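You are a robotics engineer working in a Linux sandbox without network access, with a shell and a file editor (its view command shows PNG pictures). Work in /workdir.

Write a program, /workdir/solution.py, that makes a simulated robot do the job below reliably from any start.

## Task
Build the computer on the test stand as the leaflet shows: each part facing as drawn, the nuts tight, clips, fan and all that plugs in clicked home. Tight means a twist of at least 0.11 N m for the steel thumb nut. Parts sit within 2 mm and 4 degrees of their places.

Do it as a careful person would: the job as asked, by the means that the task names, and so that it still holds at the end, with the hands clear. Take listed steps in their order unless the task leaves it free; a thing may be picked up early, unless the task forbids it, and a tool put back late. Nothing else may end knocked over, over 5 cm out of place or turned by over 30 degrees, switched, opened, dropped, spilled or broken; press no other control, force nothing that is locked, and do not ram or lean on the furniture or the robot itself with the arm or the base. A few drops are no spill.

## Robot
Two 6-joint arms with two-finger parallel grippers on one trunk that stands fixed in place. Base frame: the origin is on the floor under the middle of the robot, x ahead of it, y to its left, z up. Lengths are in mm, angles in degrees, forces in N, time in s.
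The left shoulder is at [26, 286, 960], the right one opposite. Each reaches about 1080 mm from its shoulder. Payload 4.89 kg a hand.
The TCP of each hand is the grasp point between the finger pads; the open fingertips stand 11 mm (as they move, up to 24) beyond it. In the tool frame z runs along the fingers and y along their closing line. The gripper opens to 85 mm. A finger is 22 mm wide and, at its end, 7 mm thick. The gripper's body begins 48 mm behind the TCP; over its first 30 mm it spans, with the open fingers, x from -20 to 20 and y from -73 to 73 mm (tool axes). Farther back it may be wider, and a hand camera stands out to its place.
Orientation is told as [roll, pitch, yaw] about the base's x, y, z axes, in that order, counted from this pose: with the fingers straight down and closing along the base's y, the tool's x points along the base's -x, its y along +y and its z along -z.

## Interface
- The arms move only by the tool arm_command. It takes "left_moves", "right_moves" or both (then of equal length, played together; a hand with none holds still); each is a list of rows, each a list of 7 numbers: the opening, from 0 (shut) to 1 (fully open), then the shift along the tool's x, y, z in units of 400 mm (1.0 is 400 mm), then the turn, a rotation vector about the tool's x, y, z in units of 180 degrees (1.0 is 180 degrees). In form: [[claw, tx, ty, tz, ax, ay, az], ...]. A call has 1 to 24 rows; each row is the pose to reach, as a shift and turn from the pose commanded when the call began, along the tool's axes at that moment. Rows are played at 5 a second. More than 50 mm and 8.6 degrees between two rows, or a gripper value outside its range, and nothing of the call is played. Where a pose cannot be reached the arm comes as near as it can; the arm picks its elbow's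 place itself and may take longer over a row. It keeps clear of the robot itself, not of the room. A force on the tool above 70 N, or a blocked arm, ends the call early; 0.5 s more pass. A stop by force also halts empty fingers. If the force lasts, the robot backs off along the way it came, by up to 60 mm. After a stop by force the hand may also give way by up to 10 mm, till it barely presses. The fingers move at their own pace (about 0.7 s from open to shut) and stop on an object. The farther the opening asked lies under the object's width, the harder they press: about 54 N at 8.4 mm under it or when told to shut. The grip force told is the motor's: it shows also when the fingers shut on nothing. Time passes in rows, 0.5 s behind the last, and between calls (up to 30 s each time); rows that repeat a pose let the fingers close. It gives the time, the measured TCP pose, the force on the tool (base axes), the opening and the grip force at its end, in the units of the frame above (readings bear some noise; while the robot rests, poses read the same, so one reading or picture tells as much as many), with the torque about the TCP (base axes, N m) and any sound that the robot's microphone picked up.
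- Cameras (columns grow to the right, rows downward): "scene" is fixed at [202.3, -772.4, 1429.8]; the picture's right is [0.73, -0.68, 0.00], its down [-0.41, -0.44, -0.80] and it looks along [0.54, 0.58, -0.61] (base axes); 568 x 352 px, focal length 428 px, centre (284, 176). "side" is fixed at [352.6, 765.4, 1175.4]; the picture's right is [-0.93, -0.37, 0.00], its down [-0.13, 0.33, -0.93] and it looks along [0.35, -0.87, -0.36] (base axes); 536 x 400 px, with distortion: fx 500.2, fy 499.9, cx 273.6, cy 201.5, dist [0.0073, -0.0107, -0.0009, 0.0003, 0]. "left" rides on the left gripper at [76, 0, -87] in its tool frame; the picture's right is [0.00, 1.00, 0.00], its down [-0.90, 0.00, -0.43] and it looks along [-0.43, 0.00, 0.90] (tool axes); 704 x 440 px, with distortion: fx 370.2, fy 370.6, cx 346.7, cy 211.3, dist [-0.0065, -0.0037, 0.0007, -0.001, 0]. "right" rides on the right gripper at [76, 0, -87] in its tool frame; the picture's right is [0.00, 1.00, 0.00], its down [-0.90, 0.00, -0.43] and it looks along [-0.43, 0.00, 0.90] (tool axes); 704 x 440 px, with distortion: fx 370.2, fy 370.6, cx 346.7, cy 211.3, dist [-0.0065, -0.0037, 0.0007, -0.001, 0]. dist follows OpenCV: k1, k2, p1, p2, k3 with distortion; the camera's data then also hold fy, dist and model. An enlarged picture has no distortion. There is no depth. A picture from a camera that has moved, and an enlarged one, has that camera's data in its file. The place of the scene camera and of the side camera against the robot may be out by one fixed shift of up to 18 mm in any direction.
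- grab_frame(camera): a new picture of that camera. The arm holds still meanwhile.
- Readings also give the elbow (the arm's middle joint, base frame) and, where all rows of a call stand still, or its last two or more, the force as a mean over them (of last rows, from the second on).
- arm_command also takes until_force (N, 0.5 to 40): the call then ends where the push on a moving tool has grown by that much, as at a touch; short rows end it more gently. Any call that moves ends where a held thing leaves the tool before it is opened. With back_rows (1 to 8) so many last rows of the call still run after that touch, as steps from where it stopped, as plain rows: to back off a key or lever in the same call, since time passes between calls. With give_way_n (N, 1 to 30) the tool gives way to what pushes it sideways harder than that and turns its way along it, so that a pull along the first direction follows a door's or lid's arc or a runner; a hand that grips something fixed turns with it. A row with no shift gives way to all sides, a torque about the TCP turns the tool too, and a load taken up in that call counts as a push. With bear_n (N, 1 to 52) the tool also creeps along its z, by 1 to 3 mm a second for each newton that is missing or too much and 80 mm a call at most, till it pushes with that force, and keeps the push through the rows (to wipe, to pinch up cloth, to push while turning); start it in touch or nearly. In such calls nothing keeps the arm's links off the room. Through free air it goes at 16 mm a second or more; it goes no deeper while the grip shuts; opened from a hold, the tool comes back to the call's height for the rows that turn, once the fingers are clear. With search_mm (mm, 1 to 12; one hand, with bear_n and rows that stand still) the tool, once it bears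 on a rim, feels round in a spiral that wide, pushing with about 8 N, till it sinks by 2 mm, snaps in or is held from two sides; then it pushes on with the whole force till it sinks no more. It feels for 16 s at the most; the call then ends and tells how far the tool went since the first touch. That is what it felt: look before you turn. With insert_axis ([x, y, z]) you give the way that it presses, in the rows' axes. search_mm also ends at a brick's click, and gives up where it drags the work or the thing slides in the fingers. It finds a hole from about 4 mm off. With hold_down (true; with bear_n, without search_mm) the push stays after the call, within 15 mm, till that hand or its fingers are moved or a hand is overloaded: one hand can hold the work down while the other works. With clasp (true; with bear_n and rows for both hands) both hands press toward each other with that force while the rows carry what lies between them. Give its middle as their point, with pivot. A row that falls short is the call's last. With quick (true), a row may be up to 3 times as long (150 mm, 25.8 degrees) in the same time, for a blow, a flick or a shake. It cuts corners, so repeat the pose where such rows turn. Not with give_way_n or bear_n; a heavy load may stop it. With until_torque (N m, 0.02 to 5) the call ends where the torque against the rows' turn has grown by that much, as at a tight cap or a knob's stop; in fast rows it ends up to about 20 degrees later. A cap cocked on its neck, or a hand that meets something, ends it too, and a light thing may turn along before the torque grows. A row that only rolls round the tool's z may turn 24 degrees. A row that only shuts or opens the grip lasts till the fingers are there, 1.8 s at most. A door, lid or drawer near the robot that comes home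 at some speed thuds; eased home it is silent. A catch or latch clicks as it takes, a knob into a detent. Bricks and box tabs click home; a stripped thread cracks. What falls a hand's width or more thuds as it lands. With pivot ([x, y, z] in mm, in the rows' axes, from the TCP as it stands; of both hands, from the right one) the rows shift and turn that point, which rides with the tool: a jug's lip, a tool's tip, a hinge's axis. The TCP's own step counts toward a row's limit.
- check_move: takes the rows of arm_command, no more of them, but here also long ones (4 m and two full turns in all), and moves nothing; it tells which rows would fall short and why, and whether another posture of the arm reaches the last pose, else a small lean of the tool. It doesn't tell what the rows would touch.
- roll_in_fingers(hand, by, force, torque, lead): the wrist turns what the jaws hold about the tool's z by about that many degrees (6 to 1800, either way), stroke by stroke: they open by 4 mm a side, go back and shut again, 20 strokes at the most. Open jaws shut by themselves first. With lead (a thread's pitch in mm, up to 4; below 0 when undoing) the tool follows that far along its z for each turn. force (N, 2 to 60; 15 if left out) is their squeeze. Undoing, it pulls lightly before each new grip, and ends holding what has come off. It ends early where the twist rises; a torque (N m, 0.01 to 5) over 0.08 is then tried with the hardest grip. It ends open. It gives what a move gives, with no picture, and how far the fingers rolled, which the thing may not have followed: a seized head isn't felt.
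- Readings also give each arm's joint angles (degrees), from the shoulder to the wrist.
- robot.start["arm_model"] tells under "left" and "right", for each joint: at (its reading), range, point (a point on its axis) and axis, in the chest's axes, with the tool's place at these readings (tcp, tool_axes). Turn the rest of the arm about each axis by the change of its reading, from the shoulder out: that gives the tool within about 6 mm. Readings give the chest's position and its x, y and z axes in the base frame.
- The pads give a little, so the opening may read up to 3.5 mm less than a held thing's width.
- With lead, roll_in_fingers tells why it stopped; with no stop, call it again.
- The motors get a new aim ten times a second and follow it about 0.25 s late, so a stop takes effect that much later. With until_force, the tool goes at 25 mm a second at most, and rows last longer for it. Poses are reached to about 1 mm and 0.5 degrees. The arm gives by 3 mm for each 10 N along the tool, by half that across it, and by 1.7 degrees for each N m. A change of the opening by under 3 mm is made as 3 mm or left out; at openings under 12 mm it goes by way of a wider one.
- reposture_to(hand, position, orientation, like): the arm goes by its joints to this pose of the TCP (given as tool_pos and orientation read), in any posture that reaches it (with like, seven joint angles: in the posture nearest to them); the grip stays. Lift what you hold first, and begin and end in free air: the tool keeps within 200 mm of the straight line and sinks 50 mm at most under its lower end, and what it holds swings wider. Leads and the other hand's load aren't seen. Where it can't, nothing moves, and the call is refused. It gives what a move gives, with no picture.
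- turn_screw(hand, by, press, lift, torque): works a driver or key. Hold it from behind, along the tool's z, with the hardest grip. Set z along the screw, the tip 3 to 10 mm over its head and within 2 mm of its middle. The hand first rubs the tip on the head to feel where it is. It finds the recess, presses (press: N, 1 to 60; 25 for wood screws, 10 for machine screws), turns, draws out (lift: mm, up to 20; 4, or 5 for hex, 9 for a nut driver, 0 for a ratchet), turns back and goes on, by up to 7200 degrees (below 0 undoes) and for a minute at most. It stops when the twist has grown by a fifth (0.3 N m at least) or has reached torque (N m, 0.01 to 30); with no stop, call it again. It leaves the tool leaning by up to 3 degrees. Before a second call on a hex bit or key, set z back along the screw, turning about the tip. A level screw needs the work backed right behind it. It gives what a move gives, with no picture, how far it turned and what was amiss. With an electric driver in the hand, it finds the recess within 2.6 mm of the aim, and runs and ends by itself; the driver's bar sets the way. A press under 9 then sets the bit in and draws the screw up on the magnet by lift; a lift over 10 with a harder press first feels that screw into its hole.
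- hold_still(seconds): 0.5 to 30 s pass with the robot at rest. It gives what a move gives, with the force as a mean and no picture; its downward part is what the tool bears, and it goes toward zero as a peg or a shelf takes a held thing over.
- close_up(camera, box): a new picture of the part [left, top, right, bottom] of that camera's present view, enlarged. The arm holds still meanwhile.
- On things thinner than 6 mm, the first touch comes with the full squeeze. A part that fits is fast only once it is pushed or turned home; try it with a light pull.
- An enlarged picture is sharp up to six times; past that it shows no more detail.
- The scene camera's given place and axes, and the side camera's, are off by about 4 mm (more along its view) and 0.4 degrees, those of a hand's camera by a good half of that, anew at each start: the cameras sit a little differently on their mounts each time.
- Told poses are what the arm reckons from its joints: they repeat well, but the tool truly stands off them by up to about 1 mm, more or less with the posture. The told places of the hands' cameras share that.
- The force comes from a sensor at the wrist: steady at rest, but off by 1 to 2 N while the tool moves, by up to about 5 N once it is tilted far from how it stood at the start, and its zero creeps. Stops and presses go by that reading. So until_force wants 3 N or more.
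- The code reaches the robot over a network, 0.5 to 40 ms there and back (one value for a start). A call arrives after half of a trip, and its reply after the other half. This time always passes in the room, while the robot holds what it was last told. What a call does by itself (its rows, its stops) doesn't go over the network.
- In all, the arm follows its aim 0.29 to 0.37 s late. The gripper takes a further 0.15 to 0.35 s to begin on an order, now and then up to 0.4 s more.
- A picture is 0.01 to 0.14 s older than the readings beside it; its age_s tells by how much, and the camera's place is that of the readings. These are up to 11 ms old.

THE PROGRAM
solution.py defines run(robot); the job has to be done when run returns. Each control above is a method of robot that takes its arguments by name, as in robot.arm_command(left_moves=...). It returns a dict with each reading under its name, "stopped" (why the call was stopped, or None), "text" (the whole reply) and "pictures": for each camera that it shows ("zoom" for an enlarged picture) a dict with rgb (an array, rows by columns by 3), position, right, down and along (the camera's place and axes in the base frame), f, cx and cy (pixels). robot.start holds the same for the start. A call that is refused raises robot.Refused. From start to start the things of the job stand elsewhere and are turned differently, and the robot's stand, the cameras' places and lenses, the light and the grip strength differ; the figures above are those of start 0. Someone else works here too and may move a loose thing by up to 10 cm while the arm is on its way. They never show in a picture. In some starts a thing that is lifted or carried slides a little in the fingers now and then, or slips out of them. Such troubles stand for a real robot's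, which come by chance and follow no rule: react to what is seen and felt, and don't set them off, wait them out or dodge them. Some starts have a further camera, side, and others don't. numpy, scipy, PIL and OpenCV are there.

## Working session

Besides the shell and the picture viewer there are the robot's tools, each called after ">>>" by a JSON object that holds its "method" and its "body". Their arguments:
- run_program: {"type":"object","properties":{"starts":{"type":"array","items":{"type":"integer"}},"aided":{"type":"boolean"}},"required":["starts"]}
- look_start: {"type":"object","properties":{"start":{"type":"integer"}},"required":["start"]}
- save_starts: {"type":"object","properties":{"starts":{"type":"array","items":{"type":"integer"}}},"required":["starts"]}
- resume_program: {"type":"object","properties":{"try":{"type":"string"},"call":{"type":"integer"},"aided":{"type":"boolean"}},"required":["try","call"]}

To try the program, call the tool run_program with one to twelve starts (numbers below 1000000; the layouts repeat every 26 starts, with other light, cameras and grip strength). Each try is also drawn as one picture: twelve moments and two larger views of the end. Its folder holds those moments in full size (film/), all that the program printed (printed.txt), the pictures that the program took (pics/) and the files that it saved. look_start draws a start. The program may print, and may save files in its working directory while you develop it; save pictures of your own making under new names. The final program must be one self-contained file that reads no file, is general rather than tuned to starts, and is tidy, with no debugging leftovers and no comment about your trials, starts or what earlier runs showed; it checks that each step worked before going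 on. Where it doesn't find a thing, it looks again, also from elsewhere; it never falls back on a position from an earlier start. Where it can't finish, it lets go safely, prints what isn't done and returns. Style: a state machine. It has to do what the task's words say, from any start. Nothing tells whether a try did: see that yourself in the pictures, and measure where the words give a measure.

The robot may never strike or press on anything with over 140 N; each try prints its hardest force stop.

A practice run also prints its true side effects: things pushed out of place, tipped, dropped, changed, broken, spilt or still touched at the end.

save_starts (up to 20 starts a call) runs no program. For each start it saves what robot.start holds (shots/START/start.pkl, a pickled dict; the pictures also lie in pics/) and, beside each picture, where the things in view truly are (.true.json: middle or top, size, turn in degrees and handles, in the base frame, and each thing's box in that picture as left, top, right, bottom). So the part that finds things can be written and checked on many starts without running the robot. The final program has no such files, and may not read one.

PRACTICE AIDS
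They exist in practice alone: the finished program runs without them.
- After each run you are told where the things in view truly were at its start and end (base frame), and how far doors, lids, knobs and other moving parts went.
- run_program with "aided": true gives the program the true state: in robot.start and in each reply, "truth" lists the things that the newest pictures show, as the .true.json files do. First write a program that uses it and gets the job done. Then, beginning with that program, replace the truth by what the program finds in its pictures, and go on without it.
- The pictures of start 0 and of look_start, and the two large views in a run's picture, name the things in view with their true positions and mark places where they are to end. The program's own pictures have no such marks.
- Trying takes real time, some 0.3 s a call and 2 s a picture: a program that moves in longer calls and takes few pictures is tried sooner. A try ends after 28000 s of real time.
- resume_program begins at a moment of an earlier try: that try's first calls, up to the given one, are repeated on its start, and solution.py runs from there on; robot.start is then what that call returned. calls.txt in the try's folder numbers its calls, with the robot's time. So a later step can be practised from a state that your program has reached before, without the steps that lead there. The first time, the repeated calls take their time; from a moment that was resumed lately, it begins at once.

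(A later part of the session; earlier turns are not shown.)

```bash
cd /workdir && cat src/o_hands.py src/p_job.py
```

```text
# ----------------------------------------------------------------------------
# Handling: picking up, laying down, passing over, fitting, pressing and tightening.
# ----------------------------------------------------------------------------

TOUCH = 4.0
THREAD_START = 4.3
THREAD_TURN = 2150.0
NUT_OPENING = NUT_WIDTH + 5
SNUG, TIGHT = 0.12, 0.3


class Crew(Lookout):
    """Handles the parts.  Each skill checks its outcome and raises Trouble where that is wrong."""

    @property
    def holder(self):
        return next((arm for arm in self.arms if arm.grasp), None)

    def widest(self, tool, grasp, margins=(14, 10, 7)):
        """The widest useful opening for which there is room round a grasp and on the way to it."""
        tools = backed(tool, vec(0, 8, 18, 30)[:, None])
        obstacles = Boxes.joined([self.scene.obstacles([grasp.thing]), Boxes.at(grasp.thing.kind.shape.hull, tool @ grasp.hold)])
        roomy = (margin for margin in margins if Boxes.at(finger_spans(grasp.width + margin), tools, 0).gaps(obstacles, 1)[0] > 0.8)
        return min(grasp.width + next(roomy, 4.5), FULL_OPENING)

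    def _close_in(self, arm, tool, width):
        """Feel the way from before a thing to its grasp and shut the fingers; they draw back again if that fails."""
        opening = arm.asked
        arm.settle(backed(tool, APPROACH - 10))
        short = 0.0
        if arm.feel(tool, 6):
            short = (tool[:3, 3] - arm.pose[:3, 3]) @ tool[:3, 2]
            arm.follow([backed(arm.pose, 0.8)] * 2)
        if short < 2.5:
            arm.set_opening(0)
            if arm.grips(width):
                return
        arm.let_go(opening)
        raise Trouble("the fingers met something on their way" if short >= 2.5 else "the fingers did not shut on the part as planned")

    def pick(self, way):
        arm, grasp, thing = way.arm, way.grasp, way.grasp.thing
        kind, placed = thing.kind, way.tool @ grasp.hold
        trust = 0.7 ** len(thing.failed_grasps)
        thing.failed_grasps.append(way.tool)
        self.travel(arm, backed(way.tool, APPROACH), self.widest(way.tool, grasp))
        views, others = [arm.look(thing.centre, kind.shape.radius + 14)], self.scene.occluders(kind, placed, thing)
        fit = fit_shape(kind.shape, placed, views, 2.5, (placed, stiffness(0.8, 0.8)), others)
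        if fit.count > 25 and judge(kind, fit.pose, views, others) < 0.45 * trust * min(thing.score, 0.8):
            raise Trouble(f"the {kind.name} is no longer where it was")
        self._close_in(arm, fit.pose @ inverse(grasp.hold), grasp.width)
        arm.grasp, thing.held, thing.pose = grasp, True, fit.pose
        arm.draw_back(EZ, 35)
        if not arm.grips(grasp.width):
            raise Trouble(f"the {kind.name} did not come along")
        thing.failed_grasps.pop()

    def still_holds(self, arm):
        """Whether a hand has its thing; the opening tells, but for thin things, which have to be seen."""
        grasp, kind = arm.grasp, arm.grasp.thing.kind
        if arm.opening > 1.5 or grasp.width > 7:
            return arm.opening > 1.5
        views = [arm.look(apply(arm.held_pose, kind.shape.centre), kind.shape.radius + 10)]
        return self._fit_held(arm.pose, grasp, views, ())[0] > POSSIBLE

    def put_down(self, way):
        arm, thing = way.arm, way.grasp.thing
        self.travel(arm, shifted(way.tool, 18 * EZ))
        if arm.feel(shifted(way.tool, -8 * EZ), TOUCH):
            arm.follow([shifted(arm.pose, 0.7 * EZ)] * 2)
        thing.failed_grasps = []
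        arm.let_go(self.widest(arm.pose, way.grasp))

    @staticmethod
    def _fit_held(tool, grasp, views, others):
        """Fit a held thing to views, nearby first and then as if it had slid.  Gives (score, pose)."""
        kind, start = grasp.thing.kind, tool @ grasp.hold
        results = []
        for reach, shift, turn in ((3, (1.5, 0.5, 1.5), (1.5, 3, 1.5)), (10, (6, 0.7, 6), (3, 12, 3))):
            placed = fit_shape(kind.shape, start, views, reach, (start, stiffness(shift, turn, tool)), others, budget=350).pose
            results.append((judge(kind, placed, views, others) * (0.93 if results else 1), placed))
            if results[0][0] > 0.7:
                break
        return max(results, key=lambda result: result[0])

    def pass_over(self, way):
        """Bring a held thing to a meeting place, where the other hand takes it."""
        taker, giver, thing = way.arm, self.other(way.arm), way.grasp.thing
        shape, giving = thing.kind.shape, giver.grasp
        self.travel(giver, way.tool @ way.grasp.hold @ inverse(giving.hold))
        self.travel(taker, backed(way.tool, APPROACH + 10), self.widest(way.tool, way.grasp))
        views = [arm.look(apply(giver.held_pose, shape.centre), shape.radius + 14) for arm in (taker, giver)]
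        views[0].blockers += giver.hand()
        score, placed = self._fit_held(giver.pose, giving, views, ())
        if score < POSSIBLE:
            raise Trouble(f"the {thing.kind.name} is not in the hand as it should be")
        shift, turn = distance(placed, giver.held_pose)
        giving.hold = inverse(giver.pose) @ placed
        if shift > 5 or turn > 7:
            raise Trouble(f"the {thing.kind.name} has slid in the fingers")
        placed = fit_shape(shape, placed, views[:1], 2, (placed, stiffness(0.8, 0.5))).pose
        self._close_in(taker, placed @ inverse(way.grasp.hold), way.grasp.width)
        giver.grasp, taker.grasp = None, way.grasp
        giver.let_go(self.widest(giver.pose, giving))
        if not taker.grips(way.grasp.width):
            raise Trouble(f"the {thing.kind.name} was lost between the hands")

    def _measure(self, arm, base, seat):
        """See a held part over its seat with both cameras and correct its hold.  Gives the seat as this arm reckons it."""
        grasp, kind, watcher = arm.grasp, arm.grasp.thing.kind, self.other(arm)
        point = (seat[:3, 3] + apply(arm.held_pose, kind.shape.centre)) / 2
        half = max(48, 0.9 * kind.shape.radius)
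        views = [arm.look(point, half)]
        held = [(kind.shape, arm.held_pose)]
        targets = np.vstack([apply(arm.held_pose, kind.shape.corners[::2] * 0.8), seat[:3, 3] + kind.entry * EZ])
        own_side, near_side = heading(views[0].position - point), heading(watcher.kinematics.base - point)
        sides = sorted((own_side + 90, own_side - 90), key=lambda side: abs(wrap(side - near_side)))
        for side in [near_side - 40, near_side + 40] if kind is BOARD else [near_side + np.clip(wrap(sides[0] - near_side), -50, 50)]:
            view = self.observe(watcher, point, half, (52, side, 200 + kind.shape.radius), targets)
            if view:
                view.blockers += arm.hand()
                views.append(view)
        self.park(watcher)
        corrections = [self.register(view, base, seat[:3, 3], held) for view in views]
        tool, others = corrections[0] @ arm.pose, self.scene.occluders(kind, arm.held_pose)
        score, placed = self._fit_held(tool, grasp, views, others)
        if score < POSSIBLE:
            raise Trouble(f"the {kind.name} is not in the hand as it should be")
        rivals = [(judge(kind, rival, views, others), rival) for rival in look_alikes(kind, placed)]
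        placed = max([(1.2 * score, placed)] + rivals, key=lambda result: result[0])[1]
        grasp.hold = inverse(tool) @ placed
        return inverse(corrections[0]) @ seat

    @staticmethod
    def _bear(arm, goal, point, forces, most_left):
        """Push down on a point with growing forces till a click, or till it stays too high.  Gives the height left."""
        snaps, left = arm.snaps, arm.pose[2, 3] - goal[2, 3]
        for force in forces:
            before = left
            arm.follow([arm.bearing(shifted(goal, left * EZ), point + left * EZ, -force * EZ)] * 3)
            left = arm.pose[2, 3] - goal[2, 3]
            if arm.snaps > snaps or (left > most_left and left > before - 0.8):
                break
        arm.follow([shifted(goal, left * EZ)] * 2)
        return left

    def insert(self, way, base, seat, offset):
        """Bring a held part into its seat, with an offset to the aim, and let it go.  Tells whether it clicked."""
        arm, grasp, kind = way.arm, way.grasp, way.grasp.thing.kind
        self.travel(arm, shifted(way.tool, (kind.entry + HOVER + 6) * EZ))
        expected, seat = grasp.hold, way.tool @ grasp.hold
        seat = self._measure(arm, base, seat)
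        shift, turn = distance(expected, grasp.hold)
        if turn > 12 or ((shift > 2.5 or turn > 4) and not self.planner.way_in(arm, grasp, seat)):
            raise Trouble(f"the {kind.name} has slid in the fingers")
        if kind.turns == ROUND:
            seat = pose(seat[:3, 3], rot_between(arm.held_pose[:3, 2], seat[:3, 2]) @ arm.held_pose[:3, :3])
        goal = shifted(seat, offset + THREAD_START * (kind is NUT) * EZ) @ inverse(grasp.hold)
        hover = shifted(seat @ inverse(grasp.hold), offset + (kind.entry + 3) * EZ)
        arm.settle(hover)
        snaps = arm.snaps
        arm.feel(shifted(goal, -4 * EZ), TOUCH, 3)
        left = arm.pose[2, 3] - goal[2, 3]
        if kind.clicks and arm.snaps == snaps:
            left = self._bear(arm, goal, seat[:3, 3], (10, 12, 18, 24, 30, 36), 2.8)
        elif left > 0.9:
            left = self._bear(arm, goal, seat[:3, 3], (9, 9), 1.2)
        else:
            arm.follow([arm.pose] * 2)
        if arm.snaps == snaps and left > (2.8 if kind.clicks else 1.7):
            raise Trouble(f"the {kind.name} stands {left:.1f} mm over its seat")
        arm.let_go(self.widest(arm.pose, grasp, (10, 7)))
        return arm.snaps > snaps

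    def seat_error(self, thing, base, arm=None):
        """How a part stands off its seat: (sideways, height, turn); seen from where an arm is, or else from two sides."""
        kind, seat = thing.kind, thing.pose
        views = [arm.look(thing.centre, max(48, 0.9 * kind.shape.radius))] if arm else self.close_views(thing)
        for view in views:
            self.register(view, base, seat[:3, 3])
        others = self.scene.occluders(kind, seat, thing)
        prior = seat, stiffness((0.5, 0.5, 3) if arm else 3, (2, 2, 1.5) if arm else 5)
        placed = fit_shape(kind.shape, seat, views, 5, prior, others).pose
        if judge(kind, placed, views, others) < 0.3:
            return np.inf, np.inf, np.inf
        shift = placed[:3, 3] - seat[:3, 3]
        return length(shift[:2]), shift[2], angle_between(placed[:3, 2], seat[:3, 2]) if kind.turns == ROUND else distance(placed, seat)[1]

    def _come_over(self, arm, tool, opening, thing, base):
        """Bring a hand over a fitted part.  Gives what has to be done to poses there for this arm's reckoning."""
        self.travel(arm, shifted(tool, 14 * EZ), opening)
        return inverse(self.register(arm.look(thing.centre, 55), base, thing.pose[:3, 3]))

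    def press(self, thing, base):
        """Press a part home with shut fingertips.  Tells whether it clicked."""
        way = self.planner.way_to_press(thing)
        if not way:
            raise Trouble(f"no fingertip gets at the {thing.kind.name}")
        arm, snaps = way.arm, way.arm.snaps
        correction = self._come_over(arm, way.tool, 0, thing, base)
        goal = correction @ way.tool
        arm.settle(shifted(goal, 9 * EZ))
        if arm.feel(shifted(goal, -5 * EZ), TOUCH, 3) and arm.snaps == snaps:
            top = apply(correction @ thing.pose, EZ * thing.kind.shape.high[2])
            self._bear(arm, goal, top, (14, 24, 34, 42, 49, 55) if thing.kind.clicks else (10, 14), 6)
        arm.draw_back(EZ, 20)
        return arm.snaps > snaps

    def tighten(self, nut, base):
        """Turn a nut down its stud, stroke by stroke, until it withstands a firm twist.  Gives the arm that did it."""
        cost, tool, stroke, arm = min(((*self.planner.strokes(arm, nut), arm) for arm in self.arms), key=lambda arc: arc[0])
        if not np.isfinite(cost):
            raise Trouble("no hand can turn the nut")
        centre = apply(self._come_over(arm, tool, NUT_OPENING, nut, base), nut.pose[:3, 3])
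        tool = shifted(tool, centre - nut.pose[:3, 3])
        step = 22.5 if angle_between(tool[:3, 2], -EZ) < 0.1 else 7.5

        def arc(start, end, step):
            angles = np.linspace(start, end, math.ceil(abs(end - start) / step) + 1)
            return [turned(tool, EZ, -angle, centre) for angle in angles]

        def grip_anew(opening):
            angle = (heading(tool[:3, 1]) - heading(arm.aim[:3, 1]) + 45) % 360 - 45
            back = [arm.aim] + arc(angle, 0, step)
            arm.follow(back + [tool] * 3, [NUT_OPENING] * (len(back) + 1) + [opening] * 2)
            if not arm.grips(NUT_WIDTH - 1):
                raise Trouble("the nut is not on its stud")
            if max(distance(arm.pose, arm.aim)) > 2:
                arm.aim = arm.pose

        arm.settle(shifted(tool, 14 * EZ))
        try:
            if arm.feel(tool, 6) and arm.pose[2, 3] > tool[2, 3] + 2.5:
                raise Trouble("the fingers met something beside the nut")
            for _ in range(math.ceil(1.4 * THREAD_TURN / stroke)):
                grip_anew(NUT_WIDTH - 3.5)
                if arm.play(arc(0, stroke, step), until_torque=SNUG):
                    grip_anew(0)
                    if arm.play(arc(0, min(stroke, 60), 3), until_torque=TIGHT):
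                        return arm
            raise Trouble("the nut does not get tight")
        finally:
            arm.aim = arm.pose
            arm.let_go(NUT_OPENING)


# ----------------------------------------------------------------------------
# The job, as a state machine.
# ----------------------------------------------------------------------------

MOST_SETBACKS = 12
AIM_OFFSETS = [(0, 0), (0, 0), (1.2, 0), (-1.2, 0), (0, 1.2), (0, -1.2)]

# Ever wider searches of the whole bench: the views' tilt and turn, and the shift of their places.
SEARCHES = [(22, 60, 50), (22, -60, -50), (38, 0, 75)]


class State(enum.Enum):
    CALIBRATE = enum.auto()
    SURVEY = enum.auto()
    CHOOSE = enum.auto()
    SEARCH = enum.auto()
    LOCATE = enum.auto()
    PICK = enum.auto()
    CARRY = enum.auto()
    PASS_OVER = enum.auto()
    PUT_DOWN = enum.auto()
    INSERT = enum.auto()
    PRESS = enum.auto()
    TIGHTEN = enum.auto()
    CHECK = enum.auto()
    RECOVER = enum.auto()
    FINISH = enum.auto()
    DONE = enum.auto()


class Job:
    """Goes through the leaflet's steps.  Each state is the method of its name and gives the next state."""

    def __init__(self, robot):
        self.robot = robot
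        self.arms = [Arm(robot, "left"), Arm(robot, "right")]
        self.crew = self.scene = None
        self.step = 0
        self.thing = self.way = self.hint = None
        self.aside = self.clicked = False
        self.setbacks = self.searches = self.insertions = self.presses = 0

    def run(self, state=State.CALIBRATE):
        while state is not State.DONE:
            try:
                state = getattr(self, state.name.lower())()
            except (Trouble, self.robot.Refused) as trouble:
                print(f"{state.name.lower()}: {trouble}")
                self.setbacks += 1
                state = State.DONE if state is State.FINISH else State.FINISH if self.setbacks > MOST_SETBACKS else State.RECOVER

    @property
    def kind(self):
        return STEPS[self.step][0]

    @property
    def base(self):
        """What the present step's part goes onto."""
        return self.scene.stand if self.kind is BOARD else self.scene.of_kind(BOARD)[0]

    @property
    def seat(self):
        return self.base.pose @ STEPS[self.step][1]

    def _lose(self, thing, place):
        """Forget a thing that is not where it was thought to be, and look for it round a place."""
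        self.scene.things.remove(thing)
        if thing.score < SURE:
            self.scene.false_sightings.append((thing.kind, thing.centre))
        self.thing, self.hint = None, place
        return State.SEARCH

    def _unseat(self):
        """Take the part that failed in its seat for a loose thing again."""
        self.thing.seat, self.thing.exact, self.presses = None, False, 0
        raise Trouble(f"the {self.kind.name} is not in its seat")

    def calibrate(self):
        stand = look_for_stand(self.arms, vec(-40, -5, 30) + 12 * (self.setbacks % 3 - 1) * bool(self.setbacks))
        if stand is None:
            raise Trouble("the test stand is not in sight")
        self.scene = Scene(stand)
        crew = Crew(self.arms, self.scene)
        crew.calibrate_cameras()
        self.crew = crew
        return State.SURVEY

    def survey(self):
        middle = self.scene.stand.pose[:3, 3] + 10 * EZ
        sights = self.crew.survey(0, 0, 0) + self.crew.sweep([middle], 30, 0, 255)
        self.scene.discover(sights, [BOARD] + FIXTURES + PARTS[1:])
        self.scene.discover(sights, PARTS, True)
        self.scene.find_pedestal(sights)
        return State.CHOOSE

    def choose(self):
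        """Pick the thing to deal with: all parts have to be known, and the seat free, before the mainboard covers the stand."""
        if self.step == len(STEPS) or self.setbacks > MOST_SETBACKS:
            return State.FINISH
        loose = [thing for thing in self.scene.things if thing.loose]
        wanted = PARTS if self.kind is BOARD and self.searches < 2 else [self.kind]
        parts = [thing for thing in loose if thing.kind is self.kind]
        doubtful = [thing for thing in loose if thing.score < SURE and thing.kind in wanted]
        if doubtful:
            self.thing = doubtful[0]
            return State.CHOOSE if self.crew.locate(self.thing) else self._lose(self.thing, self.thing.centre)
        if not parts or (wanted is PARTS and any(self.scene.missing(kind) for kind in PARTS)):
            return State.SEARCH
        part = min(parts, key=lambda thing: length(thing.centre - self.seat[:3, 3]) + 200 * len(thing.failed_grasps))
        low, high = self.kind.shape.low - 14, self.kind.shape.high + 14
        floor = self.base.pose[2, 3] - self.seat[2, 3]
        room = Boxes.at([((low[0], high[0]), (low[1], high[1]), (floor + 1, high[2] + 40))], self.seat)
        self.thing = (self.scene.loose_in(room, part) + [part])[0]
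        self.aside = self.thing is not part
        return State.LOCATE

    def search(self):
        """Look for missing things: round the last hint, else over the whole bench from ever new sides."""
        if self.hint is not None:
            place, self.hint = self.hint * (1, 1, 0) + (self.scene.level + 6) * EZ, None
            sights = self.crew.sweep([place], 18, 70, 290) + self.crew.sweep([place], 18, -70, 290)
        elif self.searches < len(SEARCHES):
            sights = self.crew.survey(*SEARCHES[self.searches])
            self.searches += 1
        else:
            print(f"no {self.kind.name} was found")
            return State.FINISH
        self.scene.discover(sights, FIXTURES + PARTS, True)
        return State.CHOOSE

    def locate(self):
        """Find the chosen thing exactly, and a way to take it up; what lies on it or too near goes aside first."""
        thing, planner = self.thing, self.crew.planner
        if not self.crew.locate(thing):
            self.setbacks += thing.score >= SURE
            return self._lose(thing, thing.centre)
        cover = self.scene.lying_on(thing)
        if not cover:
            self.way = (None if self.aside else planner.way_to_seat(thing, self.seat)) or planner.way_aside(thing)
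            if self.way:
                return State.PICK
        self.setbacks += 1
        self.thing, self.aside = cover or self.scene.nearest_loose(thing), True
        if not self.thing or self.setbacks > MOST_SETBACKS:
            raise Trouble(f"no hand gets at the {thing.kind.name}")
        return State.LOCATE

    def pick(self):
        self.crew.pick(self.way)
        self.insertions = 0
        return State.CARRY

    def carry(self):
        """Decide where the held thing goes: into its seat, to the other hand, or down on the bench."""
        arm, planner = self.crew.holder, self.crew.planner
        if not self.aside and self.insertions < len(AIM_OFFSETS):
            direct = planner.way_in(arm, arm.grasp, self.seat)
            passable = self.kind is not BOARD and not (direct and direct.cost < AWKWARD)
            self.way = cheapest([direct, planner.way_over(arm, self.seat) if passable else None])
            if self.way:
                return State.INSERT if self.way is direct else State.PASS_OVER
        self.way = planner.way_down(arm, arm.grasp, self.thing.pose, None if self.aside else self.seat)
        if not self.way:
            raise Trouble(f"there is no free spot for the {self.thing.kind.name}")
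        return State.PUT_DOWN

    def pass_over(self):
        self.insertions += 1
        self.crew.pass_over(self.way)
        self.insertions -= 1
        return State.CARRY

    def put_down(self):
        self.crew.put_down(self.way)
        self.setbacks += not self.aside
        return State.CHOOSE

    def insert(self):
        offset = self.seat[:3, :2] @ AIM_OFFSETS[self.insertions]
        self.insertions += 1
        self.hint = self.thing.centre if self.kind is BOARD else None
        self.clicked = self.crew.insert(self.way, self.base, self.seat, offset)
        self.thing.pose = self.thing.seat = self.seat
        return State.TIGHTEN if self.kind is NUT else State.CHECK

    def press(self):
        self.presses += 1
        self.clicked = self.crew.press(self.thing, self.base)
        self.way = None
        return State.CHECK

    def tighten(self):
        self.presses += 1
        self.way.arm = self.crew.tighten(self.thing, self.base)
        self.clicked = True
        return State.CHECK

    def check(self):
        """See that the part sits in its seat, from where the hand is and, in doubt, from two sides."""
        needs_click = (self.kind.clicks or self.kind is NUT) and not self.clicked
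        for arm in (self.way.arm, None) if self.way else (None,):
            sideways, height, turn = self.crew.seat_error(self.thing, self.base, arm)
            home = sideways < 1.6 and height < 1.2 and turn < 3
            if home:
                break
        if home and (not needs_click or (self.presses >= 2 and height < 0.5 and self.kind is not NUT)):
            print(f"{self.kind.name} fitted")
            self.step += 1
            self.thing = None
            self.setbacks = self.searches = self.presses = 0
            return State.CHOOSE if self.hint is None else State.SEARCH
        if sideways < 2.5 and turn < 10 and height < self.kind.entry - 1 and self.presses < 3:
            return State.TIGHTEN if self.kind is NUT else State.PRESS
        return self._unseat()

    def recover(self):
        """Get the hands clear and find out what they hold."""
        if not self.crew:
            return State.CALIBRATE
        for arm in sorted(self.arms, key=lambda arm: bool(arm.grasp)):
            arm.aim = arm.pose
            if arm.grasp:
                arm.draw_back(EZ, 10 + arm.grasp.thing.kind.entry)
            elif arm.asked < FULL_OPENING:
                arm.let_go(min(max(arm.asked, arm.opening + 6), FULL_OPENING))
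        arm = self.crew.holder
        if arm and self.crew.still_holds(arm):
            return State.CARRY
        if arm:
            place, arm.grasp = apply(arm.held_pose, self.thing.kind.shape.centre), None
            return self._lose(self.thing, place)
        if self.thing and self.thing.seat is not None:
            self.way, self.clicked = None, self.clicked and self.kind is not NUT
            return State.CHECK
        return State.CHOOSE if len(self.scene.things) > 2 else State.SURVEY

    def finish(self):
        """Lay down what is still held, take the hands clear and tell what is not done."""
        if self.step < len(STEPS):
            print("not done: " + ", ".join(kind.name for kind, _ in STEPS[self.step:]))
        arm = self.crew and self.crew.holder
        way = arm and self.crew.planner.way_down(arm, arm.grasp, self.thing.pose)
        if way:
            self.crew.put_down(way)
        for arm in self.arms if self.crew else ():
            self.crew.park(arm)
        return State.DONE


def run(robot):
    Job(robot).run()
```

```bash
cd /workdir && cat src/h_detect.py src/i_scene.py
```

```text
# ----------------------------------------------------------------------------
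# Finding things: templates are tried on the view from above, and the best places are fitted.
# ----------------------------------------------------------------------------

EDGE_BINS = 8
UNSEEN = 0.45


class Template:
    """What a kind shows from above with one side up: patches of colour and edges, as probe points."""

    def __init__(self, kind, up):
        shape, size = kind.shape, 110
        self.rest = shape.resting(up)
        grain = shape.radius / 50
        above = View(np.zeros((size, size, 3), np.uint8), 5000 / grain, (54.5, 54.5), pose(EZ * 5000, np.diag([1, -1, -1])), 1.0)
        pixels = np.indices((size, size), float).reshape(2, -1).T
        depth, owner, colours, _ = trace([(shape, self.rest)], above, pixels)
        points = above.position + above.rays(pixels) * np.where(owner == 0, depth, 5000)[:, None]
        broad, thin = [], []
        for colour in np.unique(colours[owner == 0], axis=0):
            mask = np.all(colours == colour, axis=1).reshape(size, size)
            cells = mask.sum() * (grain / kind.cell) ** 2
            patch = np.random.default_rng(0).permutation(points[mask.ravel()])[:int(np.clip(math.sqrt(cells), 4, 16))]
            if cells > 10:
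                width = 2 * (ndimage.distance_transform_edt(mask).max() - 0.5) * grain
                (broad if width > 1.4 * kind.cell else thin).append((tuple(colour), patch, cells))
        telling = max(broad + thin, key=lambda patch: length(colour_features(patch[0])[1:]))
        mostly_broad = sum(cells for _, _, cells in broad) > 2.3 * sum(cells for _, _, cells in thin)
        self.patches = broad + [patch for patch in thin if patch is telling or not mostly_broad]
        edges = EdgeSamples(shape, self.rest, above, 0.1)
        chosen = np.searchsorted(np.cumsum(edges.clear) / edges.clear.sum(), (np.arange(32) + 0.5) / 32)
        self.edge_headings = np.degrees(np.arctan2(-edges.across[chosen, 1], edges.across[chosen, 0]))
        self.probes = np.concatenate([patch for _, patch, _ in self.patches] + [edges.points[chosen]])
        self.sizes = np.array([len(patch) for _, patch, _ in self.patches] + [len(chosen)])
        self.radius = float(length(points[owner == 0, :2]).max())
        turns = kind.turns if abs(up[2]) > 0.5 else 1
        count = 1 if turns == ROUND else math.ceil(2 * math.pi * self.radius / turns / (1.6 * kind.cell))
        self.yaws = np.arange(count) * 360.0 / turns / count


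@functools.lru_cache(maxsize=None)
def template_of(kind, up):
    return Template(kind, vec(*up))


class TopView:
    """A view laid on a level plane round a point, with maps of where each colour and each edge direction shows."""

    def __init__(self, view, middle, radius, rim, cell):
        self.view, self.cell, self.level = view, cell, middle[2]
        self.size = 2 * int((1.1 * (radius + rim) + 10) / cell) + 1
        self.corner = middle[:2] - cell * (self.size // 2)
        rows, columns = np.indices((self.size, self.size))
        self.places = self.corner + cell * np.stack([columns, rows], -1)
        pixels, depth = view.project(np.dstack([self.places, np.full(rows.shape, self.level)]))
        self.seen = view.holds(pixels, 1) & (depth > 20) & ~view.behind_fingers(pixels)
        stride = int(np.clip(round(0.5 * cell * view.scale_at(middle)), 1, 4))
        self.features = view.sample(pixels, stride)
        self.edges = self._edge_maps(0.03 + 2 * view.grain(stride))
        self.any_edge = functools.reduce(np.maximum, self.edges) * self.seen
        self.wanted = self.seen & (length(self.places - middle[:2]) < radius)
        self._colours = {}

    def _widened(self, values):
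        values = cv2.dilate(np.where(self.seen, values, UNSEEN).astype(np.float32), np.ones((3, 3)))
        return cv2.blur(values, (2, 2), anchor=(0, 0)) / 2 + cv2.blur(values, (2, 2), anchor=(1, 1)) / 2

    def _edge_maps(self, floor):
        gx, gy = (cv2.Sobel(self.features, cv2.CV_32F, *order, scale=0.25) for order in ((1, 0), (0, 1)))
        xx, xy, yy = dot(gx, gx)[..., 0], dot(gx, gy)[..., 0], dot(gy, gy)[..., 0]
        strength = (xx + yy) / (xx + yy + (2 * floor) ** 2)
        double = np.arctan2(2 * xy, xx - yy)
        return [self._widened(strength * np.maximum(np.cos(double - np.float32(2 * np.pi * k / EDGE_BINS)), 0))
                for k in range(EDGE_BINS)]

    def colour(self, colour):
        if colour not in self._colours:
            expected = expected_features(vec(*colour), EZ).astype(np.float32)
            self._colours[colour] = self._widened(colour_match(self.features, expected))
        return self._colours[colour]

    def _seeds(self, template):
        """The cells round which all of a template's colours, and edges, show in about the right amounts."""
        window = (2 * int(template.radius / self.cell) + 1,) * 2
        amounts = [cv2.boxFilter(np.maximum(self.colour(colour) - UNSEEN, 0), -1, window, normalize=False) / (0.55 * cells)
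                   for colour, _, cells in template.patches]
        shares = np.minimum(amounts + [cv2.blur(self.any_edge, window) / 0.25], 1)
        return self.places[(shares.prod(0) > 0.25) & self.wanted]

    def _values(self, template, seeds, probes, every=1):
        """For some of the probes, each yaw (or every second) and each seed, the value of the probe's map."""
        eye, angles = self.view.position, template.yaws[::every]
        points = template.probes[probes]
        grow = ((eye[2] - self.level) / (eye[2] - self.level - points[:, 2]))[:, None, None]
        starts = np.rint((eye[:2] + (seeds - eye[:2]) * grow - self.corner) / self.cell)
        offsets = points[:, None, :1] * direction(angles) + points[:, None, 1:2] * direction(angles + 90)
        patch_layers = np.repeat(EDGE_BINS + np.arange(len(template.patches)), template.sizes[:-1])
        bins = np.rint((template.edge_headings[:, None] + angles) * EDGE_BINS / 180) % EDGE_BINS
        layers = np.vstack([np.tile(patch_layers[:, None], len(angles)), bins])[probes]
        steps = np.rint(offsets * grow / self.cell) @ (1, self.size, 0) + layers * self.size ** 2
        maps = np.array(self.edges + [self.colour(colour) for colour, _, _ in template.patches])
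        return maps.take(steps.astype(np.intp)[:, :, None] + (starts @ (1, self.size)).astype(np.intp)[:, None], mode="clip")

    def matches(self, template, count):
        """The best places of a template, as (score, pose)."""
        seeds, probes = self._seeds(template), np.arange(len(template.probes))
        most = max(80, 6000 // len(template.yaws))
        if len(seeds) > most:
            pieces = np.array_split(seeds, math.ceil(len(seeds) / (4 * most)))
            rough = np.concatenate([self._values(template, piece, probes[::3], 2).sum(0).max(0) for piece in pieces])
            seeds = seeds[np.argsort(-rough)[:most]]
        if not len(seeds):
            return []
        means = np.array([part.mean(0) for part in np.split(self._values(template, seeds, probes), np.cumsum(template.sizes)[:-1])])
        scores = (means[-1] * np.exp(np.average(np.log(0.05 + 0.95 * means[:-1]), 0, template.sizes[:-1]))).T
        best, found = scores.max(1), []
        while len(found) < count and best.max() > 0.15:
            k = best.argmax()
            found.append((best[k], pose((*seeds[k], self.level), rot(EZ, template.yaws[scores[k].argmax()])) @ template.rest))
            best[length(seeds - seeds[k]) < max(0.35 * template.radius, 10)] = 0
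        return found


def candidates(kinds, sights, all_ups=False):
    """Template matches for each kind, the best first, as (score, pose, view).  Sights are (view, middle, radius)."""
    found = {kind: [] for kind in kinds}
    for view, middle, radius in sights:
        for cell in {kind.cell for kind in kinds}:
            alike = [kind for kind in kinds if kind.cell == cell]
            top = TopView(view, middle, radius, max(kind.shape.radius for kind in alike), cell)
            for kind in alike:
                for up in kind.ups + kind.other_ups * all_ups:
                    found[kind] += [(*match, view) for match in top.matches(template_of(kind, tuple(up)), 3 * kind.count)]
    return {kind: sorted(matches, key=lambda match: -match[0]) for kind, matches in found.items()}


def best_views(views, point, count=3):
    """The views that show a point largest, and well inside the picture."""
    rated = []
    for view in views:
        pixel, depth = view.project(point)
        if depth > 20 and view.holds(pixel, 12) and not view.behind_fingers(pixel):
            rated.append((view.scale_at(point) * unit(view.position - point)[2] ** 2, view))
    return [view for _, view in sorted(rated, key=lambda item: -item[0])[:count]]


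def judge(kind, placed, views, others):
    """How well a placed thing explains the views, from 0 to about 1."""
    edges = edge_quality(kind.shape, placed, views, others, budget=200, tolerance=0.5)[0]
    return kind.faint * edges * colour_quality(kind.shape, placed, views, others)


def spun(kind, placed, spin):
    """A pose turned about the thing's middle by a rotation given in its own frame."""
    return placed @ pose(kind.shape.centre - spin @ kind.shape.centre, spin)


def look_alikes(kind, placed):
    """The other ways round that have nearly the outline of a pose."""
    spins = [rot(axis, 180) for axis in (EX, EY, EZ)[:0 if kind is NUT else 1 if kind.turns > 1 else 3]]
    return [spun(kind, placed, spin) for spin in spins + [rot(EZ, 90), rot(EZ, -90)] * (kind is PROCESSOR)]


def near_misses(kind, placed):
    """The poses that a fit may have just missed: levelled, and shifted by one fin."""
    level = spun(kind, placed, rot_between(kind.side_up(placed), placed[2, :3]))
    pitch = EX * 3.55 if kind is COOLER else EY * 4 if kind is STICK else None
    return [level] + ([] if pitch is None else [level @ pose(pitch), level @ pose(-pitch)])


def refine(kind, start, views, others, reach, thorough=False):
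    """Fit a kind to views from a rough pose, trying the other ways round, too.  Gives (score, pose)."""
    lean, budget, finest = 12 if kind.grips else 0.3, 250 if thorough else 120, 0.6 if thorough else 1.0

    def rated(placed):
        usual = min(angle_between(placed[:3, :3] @ up, EZ) for up in kind.ups) < 50 or kind.turns == ROUND
        return judge(kind, placed, views, others) * (1.0 if usual else 0.8), placed

    def fitted(placed, within):
        prior = placed, stiffness((3 * within, 3 * within, 12 if kind.grips else 1), (lean, lean, 10))
        return rated(fit_shape(kind.shape, placed, views, within, prior, others, budget=budget, finest=finest).pose)

    def best_of(results):
        return max(results, key=lambda result: result[0])

    best = fitted(start, reach)
    if best[0] > 0.08:
        rivals = sorted(map(rated, look_alikes(kind, best[1])), key=lambda result: -result[0])[:1 + thorough]
        best = best_of([best] + [fitted(placed, 2) for score, placed in rivals if score > 0.6 * best[0]])
        best = best_of([best] + [fitted(placed, 2.5) for placed in near_misses(kind, best[1]) * thorough])
    return best


def hole_contrasts(placed, views):
    """For a clip's two ends, how much darker the middle is than the rim; not a number for an end that does not show."""
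    ring, contrasts = direction(np.arange(0, 360, 30)), []
    for height, outward in ((0, -EZ), (34, EZ)):
        view = min(views, key=lambda v: angle_between(placed[:3, :3] @ outward, v.position - placed[:3, 3]))
        middle, rim = (np.median(view.sample(view.project(apply(placed, ring * radius + EZ * height))[0])[:, 0]) for radius in (1.3, 4.3))
        shows = angle_between(placed[:3, :3] @ outward, view.position - placed[:3, 3]) < 72
        contrasts.append(rim - middle if shows else np.nan)
    return vec(*contrasts)


def clip_way_round(placed, views):
    """A clip's pose with its hole at the end that shows one."""
    lower, upper = np.nan_to_num(hole_contrasts(placed, views), nan=0.15)
    return placed if lower >= upper else spun(CLIP, placed, rot(EX, 180))


# ----------------------------------------------------------------------------
# The scene: what is where.
# ----------------------------------------------------------------------------

# Boxes in the stand's frame: the benches, the wall, the leaflet's prop, and the neighbours' work on either side.
KEEP_OUT = [((-2000, 2000), (-262, 600), (-740, 0)), ((-2000, 2000), (322, 600), (0, 1200)),
            ((-215, 205), (160, 330), (0, 55)), ((-215, 205), (215, 330), (0, 150)),
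            ((-1200, -535), (-230, 330), (0, 55)), ((-1200, -600), (120, 330), (0, 280)),
            ((-1250, -690), (-190, 330), (0, 420)), ((575, 1200), (-330, 100), (0, 45))]
BENCH_AREA = ((-530, 580), (-275, 300))
FREE_BENCH = ((-452, 462), (-240, 280), (0, 0))
SPOT_YAWS = 12
USUAL_BENCH_HEIGHT = 740.0
SURE, POSSIBLE = 0.42, 0.2


class Thing:
    """A thing that was found; seat is its place once it is fitted."""

    def __init__(self, kind, placed, score=1.0):
        self.kind, self.pose, self.score = kind, placed, score
        self.seat, self.held, self.exact = None, False, False
        self.failed_grasps = []

    @property
    def centre(self):
        return apply(self.pose, self.kind.shape.centre)

    @property
    def body(self):
        return self.kind.shape, self.pose

    @property
    def loose(self):
        return bool(self.kind.grips) and self.seat is None and not self.held

    def boxes(self):
        return Boxes.at(self.kind.shape.hull, self.pose)


class Scene:
    """All that is known to be on the bench or in a hand, and the places at which a sighting proved false."""

    def __init__(self, stand):
        self.stand, self.leaflet = Thing(STAND, stand), Thing(LEAFLET, stand @ LEAFLET_BY_STAND)
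        self.things = [self.stand, self.leaflet]
        self.false_sightings = []

    @property
    def level(self):
        return self.stand.pose[2, 3]

    def local(self, points):
        return apply(inverse(self.stand.pose), points)

    def of_kind(self, kind):
        return [thing for thing in self.things if thing.kind is kind]

    def missing(self, kind, score=0.0):
        """How many of a kind are not known with at least that score."""
        return kind.count - sum(thing.score >= score for thing in self.of_kind(kind))

    def near(self, point, gap, but=None):
        """The things, not in a hand, that may come within a gap of a point."""
        return [thing for thing in self.things
                if thing is not but and not thing.held and length(thing.centre - point) < gap + thing.kind.shape.radius]

    def obstacles(self, but=()):
        return Boxes.joined([Boxes.at(KEEP_OUT, self.stand.pose)] + [t.boxes() for t in self.things if t not in but and not t.held])

    def occluders(self, kind, placed, but=None):
        return [thing.body for thing in self.near(apply(placed, kind.shape.centre), kind.shape.radius + 15, but)]

    def plausible(self, kind, placed, but=None):
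        """Whether a pose is on the bench or on something, and sunk neither into it nor into another thing."""
        centre = apply(placed, kind.shape.centre)
        x, y, _ = self.local(centre)
        lowest = apply(placed, kind.shape.vertices)[:, 2].min() - self.level
        if not (BENCH_AREA[0][0] < x < BENCH_AREA[0][1] and BENCH_AREA[1][0] < y < BENCH_AREA[1][1] and -5 < lowest < 85):
            return False
        near = self.near(centre, kind.shape.radius + 10, but)
        boxes = Boxes.at(kind.shape.hull, placed, 0)
        if lowest > 23 and all(thing is self.leaflet or boxes.gaps(thing.boxes(), 9)[0] >= 9 for thing in near):
            return False
        on_leaflet = apply(inverse(self.leaflet.pose), centre)
        if abs(on_leaflet[0]) < 205 and on_leaflet[2] < 1:
            return False
        points = apply(placed, kind.shape.inside[::1 + len(kind.shape.inside) // 150])
        rivals = [thing for thing in near if kind in FIXTURES or thing.kind not in FIXTURES + [PEDESTAL]]
        return all(thing.kind.shape.holds(apply(inverse(thing.pose), points)).mean() < 0.15 for thing in rivals)

    def loose_in(self, boxes, but=None):
        """The loose things that reach into boxes, the highest first."""
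        return sorted((thing for thing in self.things if thing.loose and thing is not but and thing.boxes().gaps(boxes, 1)[0] < 0),
                      key=lambda thing: -thing.centre[2])

    def lying_on(self, thing):
        """The loose thing that would be lifted along with this one, if any."""
        def overlap(lifted, still):
            return -Boxes.at(lifted.kind.shape.hull, shifted(lifted.pose, EZ * vec(4, 9, 16)[:, None]), 0).gaps(still.boxes(), 1)[0]

        near = [other for other in self.near(thing.centre, thing.kind.shape.radius, thing) if other.loose]
        return next((other for other in near if overlap(thing, other) > max(1.5, overlap(other, thing) + 0.5)), None)

    def free_spots(self, thing, up, shoulders):
        """Poses on the bench, the rack and the block in which a thing can lie with a direction up, and their costs."""
        rest = thing.kind.shape.resting(up)
        radius = length(apply(rest, thing.kind.shape.vertices)[:, :2]).max()
        places, rooms = [], []
        for ground in [None] + [holder for holder in self.things if holder.kind in (RACK, BLOCK)]:
            xs, ys, (_, top) = ground.kind.shape.spans[0] if ground else FREE_BENCH
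            axes = [np.linspace(low + 0.8 * radius + 6, high - 0.8 * radius - 6, int((high - low) / 15)) for low, high in (xs, ys)]
            grid = apply((ground or self.stand).pose, list(itertools.product(*axes, [top])))
            around = [Boxes.at(KEEP_OUT[1:], self.stand.pose)] + [t.boxes() for t in self.things if t not in (thing, ground)]
            if ground and radius < 20:
                around.append(Boxes.at(ground.kind.shape.spans[1:], ground.pose))
            if not ground or 1.6 * radius + 12 < min(np.ptp(xs), np.ptp(ys)):
                places.append(grid)
                rooms.append(Boxes.at([((0, 0), (0, 0), (-top, 60))], pose(grid)).gaps(Boxes.joined(around), radius + 32) - radius)
        places, rooms = np.concatenate(places), np.concatenate(rooms)
        costs = 80 / np.maximum(rooms, 1) + length(places - self.stand.pose[:3, 3]) / 200 + 20 * (length((places - thing.centre)[:, :2]) < 50)
        costs += sum(np.maximum(length((places - shoulder)[:, :2]) - 860, 0) / 12 for shoulder in shoulders)
        best = np.argsort(costs)[:min(50, np.sum(rooms > 3))]
        return (pose(places[best, None], yaws(SPOT_YAWS)) @ rest).reshape(-1, 4, 4), np.repeat(costs[best], SPOT_YAWS)

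    def meeting_places(self):
        """Points at which two hands may meet, and their costs: low over the bench is best."""
        places = np.array(list(itertools.product((-400, -290, -190, 0, 190, 290, 400), (-330, -195, -70), (75, 125, 190))))
        return apply(self.stand.pose, places), places[:, 2] / 80 + 4 * (places[:, 1] < BENCH_AREA[1][0]) + (places[:, 0] == 0)

    def covered(self, point, view):
        """Whether a view shows a known part at a point."""
        parts = [thing.body for thing in self.near(point, 10) if thing.kind.grips]
        return trace(parts, view, view.project(point)[0][None])[1][0] >= 0

    def discover(self, sights, kinds, all_ups=False):
        """Look in the sights for the things of these kinds that are not known for sure."""
        views = [view for view, _, _ in sights]
        for kind, matches in candidates([kind for kind in kinds if self.missing(kind, SURE) > 0], sights, all_ups).items():
            wanted, apart = self.missing(kind, SURE), max(0.3 * kind.shape.radius, 9)
            known = [thing.centre for thing in self.of_kind(kind) if thing.score >= SURE and not thing.held]
            known += [place for false_kind, place in self.false_sightings if false_kind is kind]
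            found, tried = [thing for thing in self.of_kind(kind) if thing.score < SURE], []
            self.things = [thing for thing in self.things if thing not in found]
            matches.sort(key=lambda match: -match[0] * (0.4 if self.covered(match[1][:3, 3], match[2]) else 1))
            for _, start, view in matches:
                centre = apply(start, kind.shape.centre)
                sure = [thing.centre for thing in found if thing.score >= SURE]
                if len(sure) >= wanted or len(tried) >= 2 * wanted + 5:
                    break
                if any(length((centre - place)[:2]) < apart for place in known + sure):
                    continue
                if any(shift < 4 and turn < 15 for shift, turn in (distance(start, other) for other in tried)):
                    continue
                tried.append(start)
                chosen = [view] + best_views([v for v in views if v is not view], centre, 2 + 2 * (kind.cell > 2))
                score, placed = refine(kind, start, chosen, self.occluders(kind, start), 2.5 * kind.cell + 2)
                score *= 0.6 if kind.cell == 1 and self.covered(centre, view) else 1
                if score > POSSIBLE and self.plausible(kind, placed):
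                    found.append(Thing(kind, placed, score))
            for thing in sorted(found, key=lambda thing: -thing.score):
                if self.missing(kind) > 0 and self.plausible(kind, thing.pose):
                    self.things.append(thing)

    def relocate(self, thing, views):
        """Fit a loose thing exactly to close views.  Tells whether it is there."""
        kind, others = thing.kind, self.occluders(thing.kind, thing.pose, thing)

        def fitted(start, reach, thorough):
            score, placed = refine(kind, start, views, others, reach, thorough)
            return score * self.plausible(kind, placed, thing), placed

        best = fitted(thing.pose, 7, True)
        if best[0] < 0.55:
            ground = thing.centre * (1, 1, 0) + EZ * max(apply(thing.pose, kind.shape.vertices)[:, 2].min(), self.level)
            matches = candidates([kind], [(view, ground, 12 + 0.5 * kind.shape.radius) for view in views], True)[kind]
            tries = [fitted(start, 2.5 * kind.cell + 2, False) for _, start, _ in matches[:4]]
            for _, start in sorted(tries, key=lambda result: -result[0])[:2]:
                best = max(best, fitted(start, 2, True), key=lambda result: result[0])
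        if best[0] < POSSIBLE:
            return False
        thing.score, thing.exact = max(best[0], SURE), True
        thing.pose = clip_way_round(best[1], views) if kind is CLIP else best[1]
        return True

    def nearest_loose(self, thing):
        """The loose thing that lies nearest to a thing, if it is within a hand's width."""
        gaps = {other: other.boxes().gaps(thing.boxes(), 40)[0] for other in self.things if other.loose and other is not thing}
        return min((other for other in gaps if gaps[other] < 40), key=gaps.get, default=None)

    def find_pedestal(self, sights):
        """The processor's pedestal is under it if that lies high with nothing else to bear it; else it shows."""
        for processor in self.of_kind(PROCESSOR):
            under = pose(processor.centre * (1, 1, 0) + self.level * EZ, rot(EZ, heading(processor.pose[:3, 0])))
            if processor.pose[2, 3] > self.level + 8 and self.plausible(PEDESTAL, under, processor):
                self.things.append(Thing(PEDESTAL, under))
        self.discover(sights, [PEDESTAL])

    def fit_leaflet(self, views):
        start = self.stand.pose @ LEAFLET_BY_STAND
        prior = start, stiffness((15, 5, 0.3), (0.3, 0.2, 2), self.stand.pose)
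        self.leaflet.pose = fit_shape(LEAFLET.shape, start, views, 16, prior, budget=100, finest=2).pose


def find_stand(views):
    """The stand's pose in pictures from high above, or None."""
    sights = [(view, view.on_level(view.centre, USUAL_BENCH_HEIGHT), 420) for view in views]
    results = []
    for _, start, view in candidates([STAND], sights)[STAND][:5]:
        chosen = [view] + best_views([v for v in views if v is not view], start[:3, 3], 2)
        placed = fit_shape(STAND.shape, start, chosen, 16, (start, stiffness(30, (0.3, 0.3, 10))), budget=200, finest=3).pose
        results.append((judge(STAND, placed, chosen, ()), placed))
    score, placed = max(results, key=lambda result: result[0], default=(0, None))
    return placed if score > POSSIBLE else None


def bench_gain(views, stand=None):
    """The gains that make the commonest greyish colour, round the stand if that is known, the bench's grey."""
    places = [(x, y, 0) for x in range(-400, 400, 12) for y in range(-240, 110, 12) if x < -135 or y < -125]
    colours = []
    for view in views:
        pixels = np.mgrid[:view.width:9, :view.height:9].reshape(2, -1).T if stand is None else view.project(apply(stand, places))[0]
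        pixels = pixels[view.holds(pixels) & ~view.behind_fingers(pixels)].astype(int)
        colours.append(cv2.blur(view.rgb, (5, 5))[pixels[:, 1], pixels[:, 0]])
    colours = np.concatenate(colours).astype(float)
    colours = colours[::1 + len(colours) // 800]
    features = colour_features(colours) * (0.4, 1, 1)
    alike = length(features[:, None] - features) < 0.05
    greyish = length(features[:, 1:]) < 0.3
    return np.float32(BENCH / np.median(colours[alike[(alike.sum(1) * greyish).argmax()]], axis=0))
```

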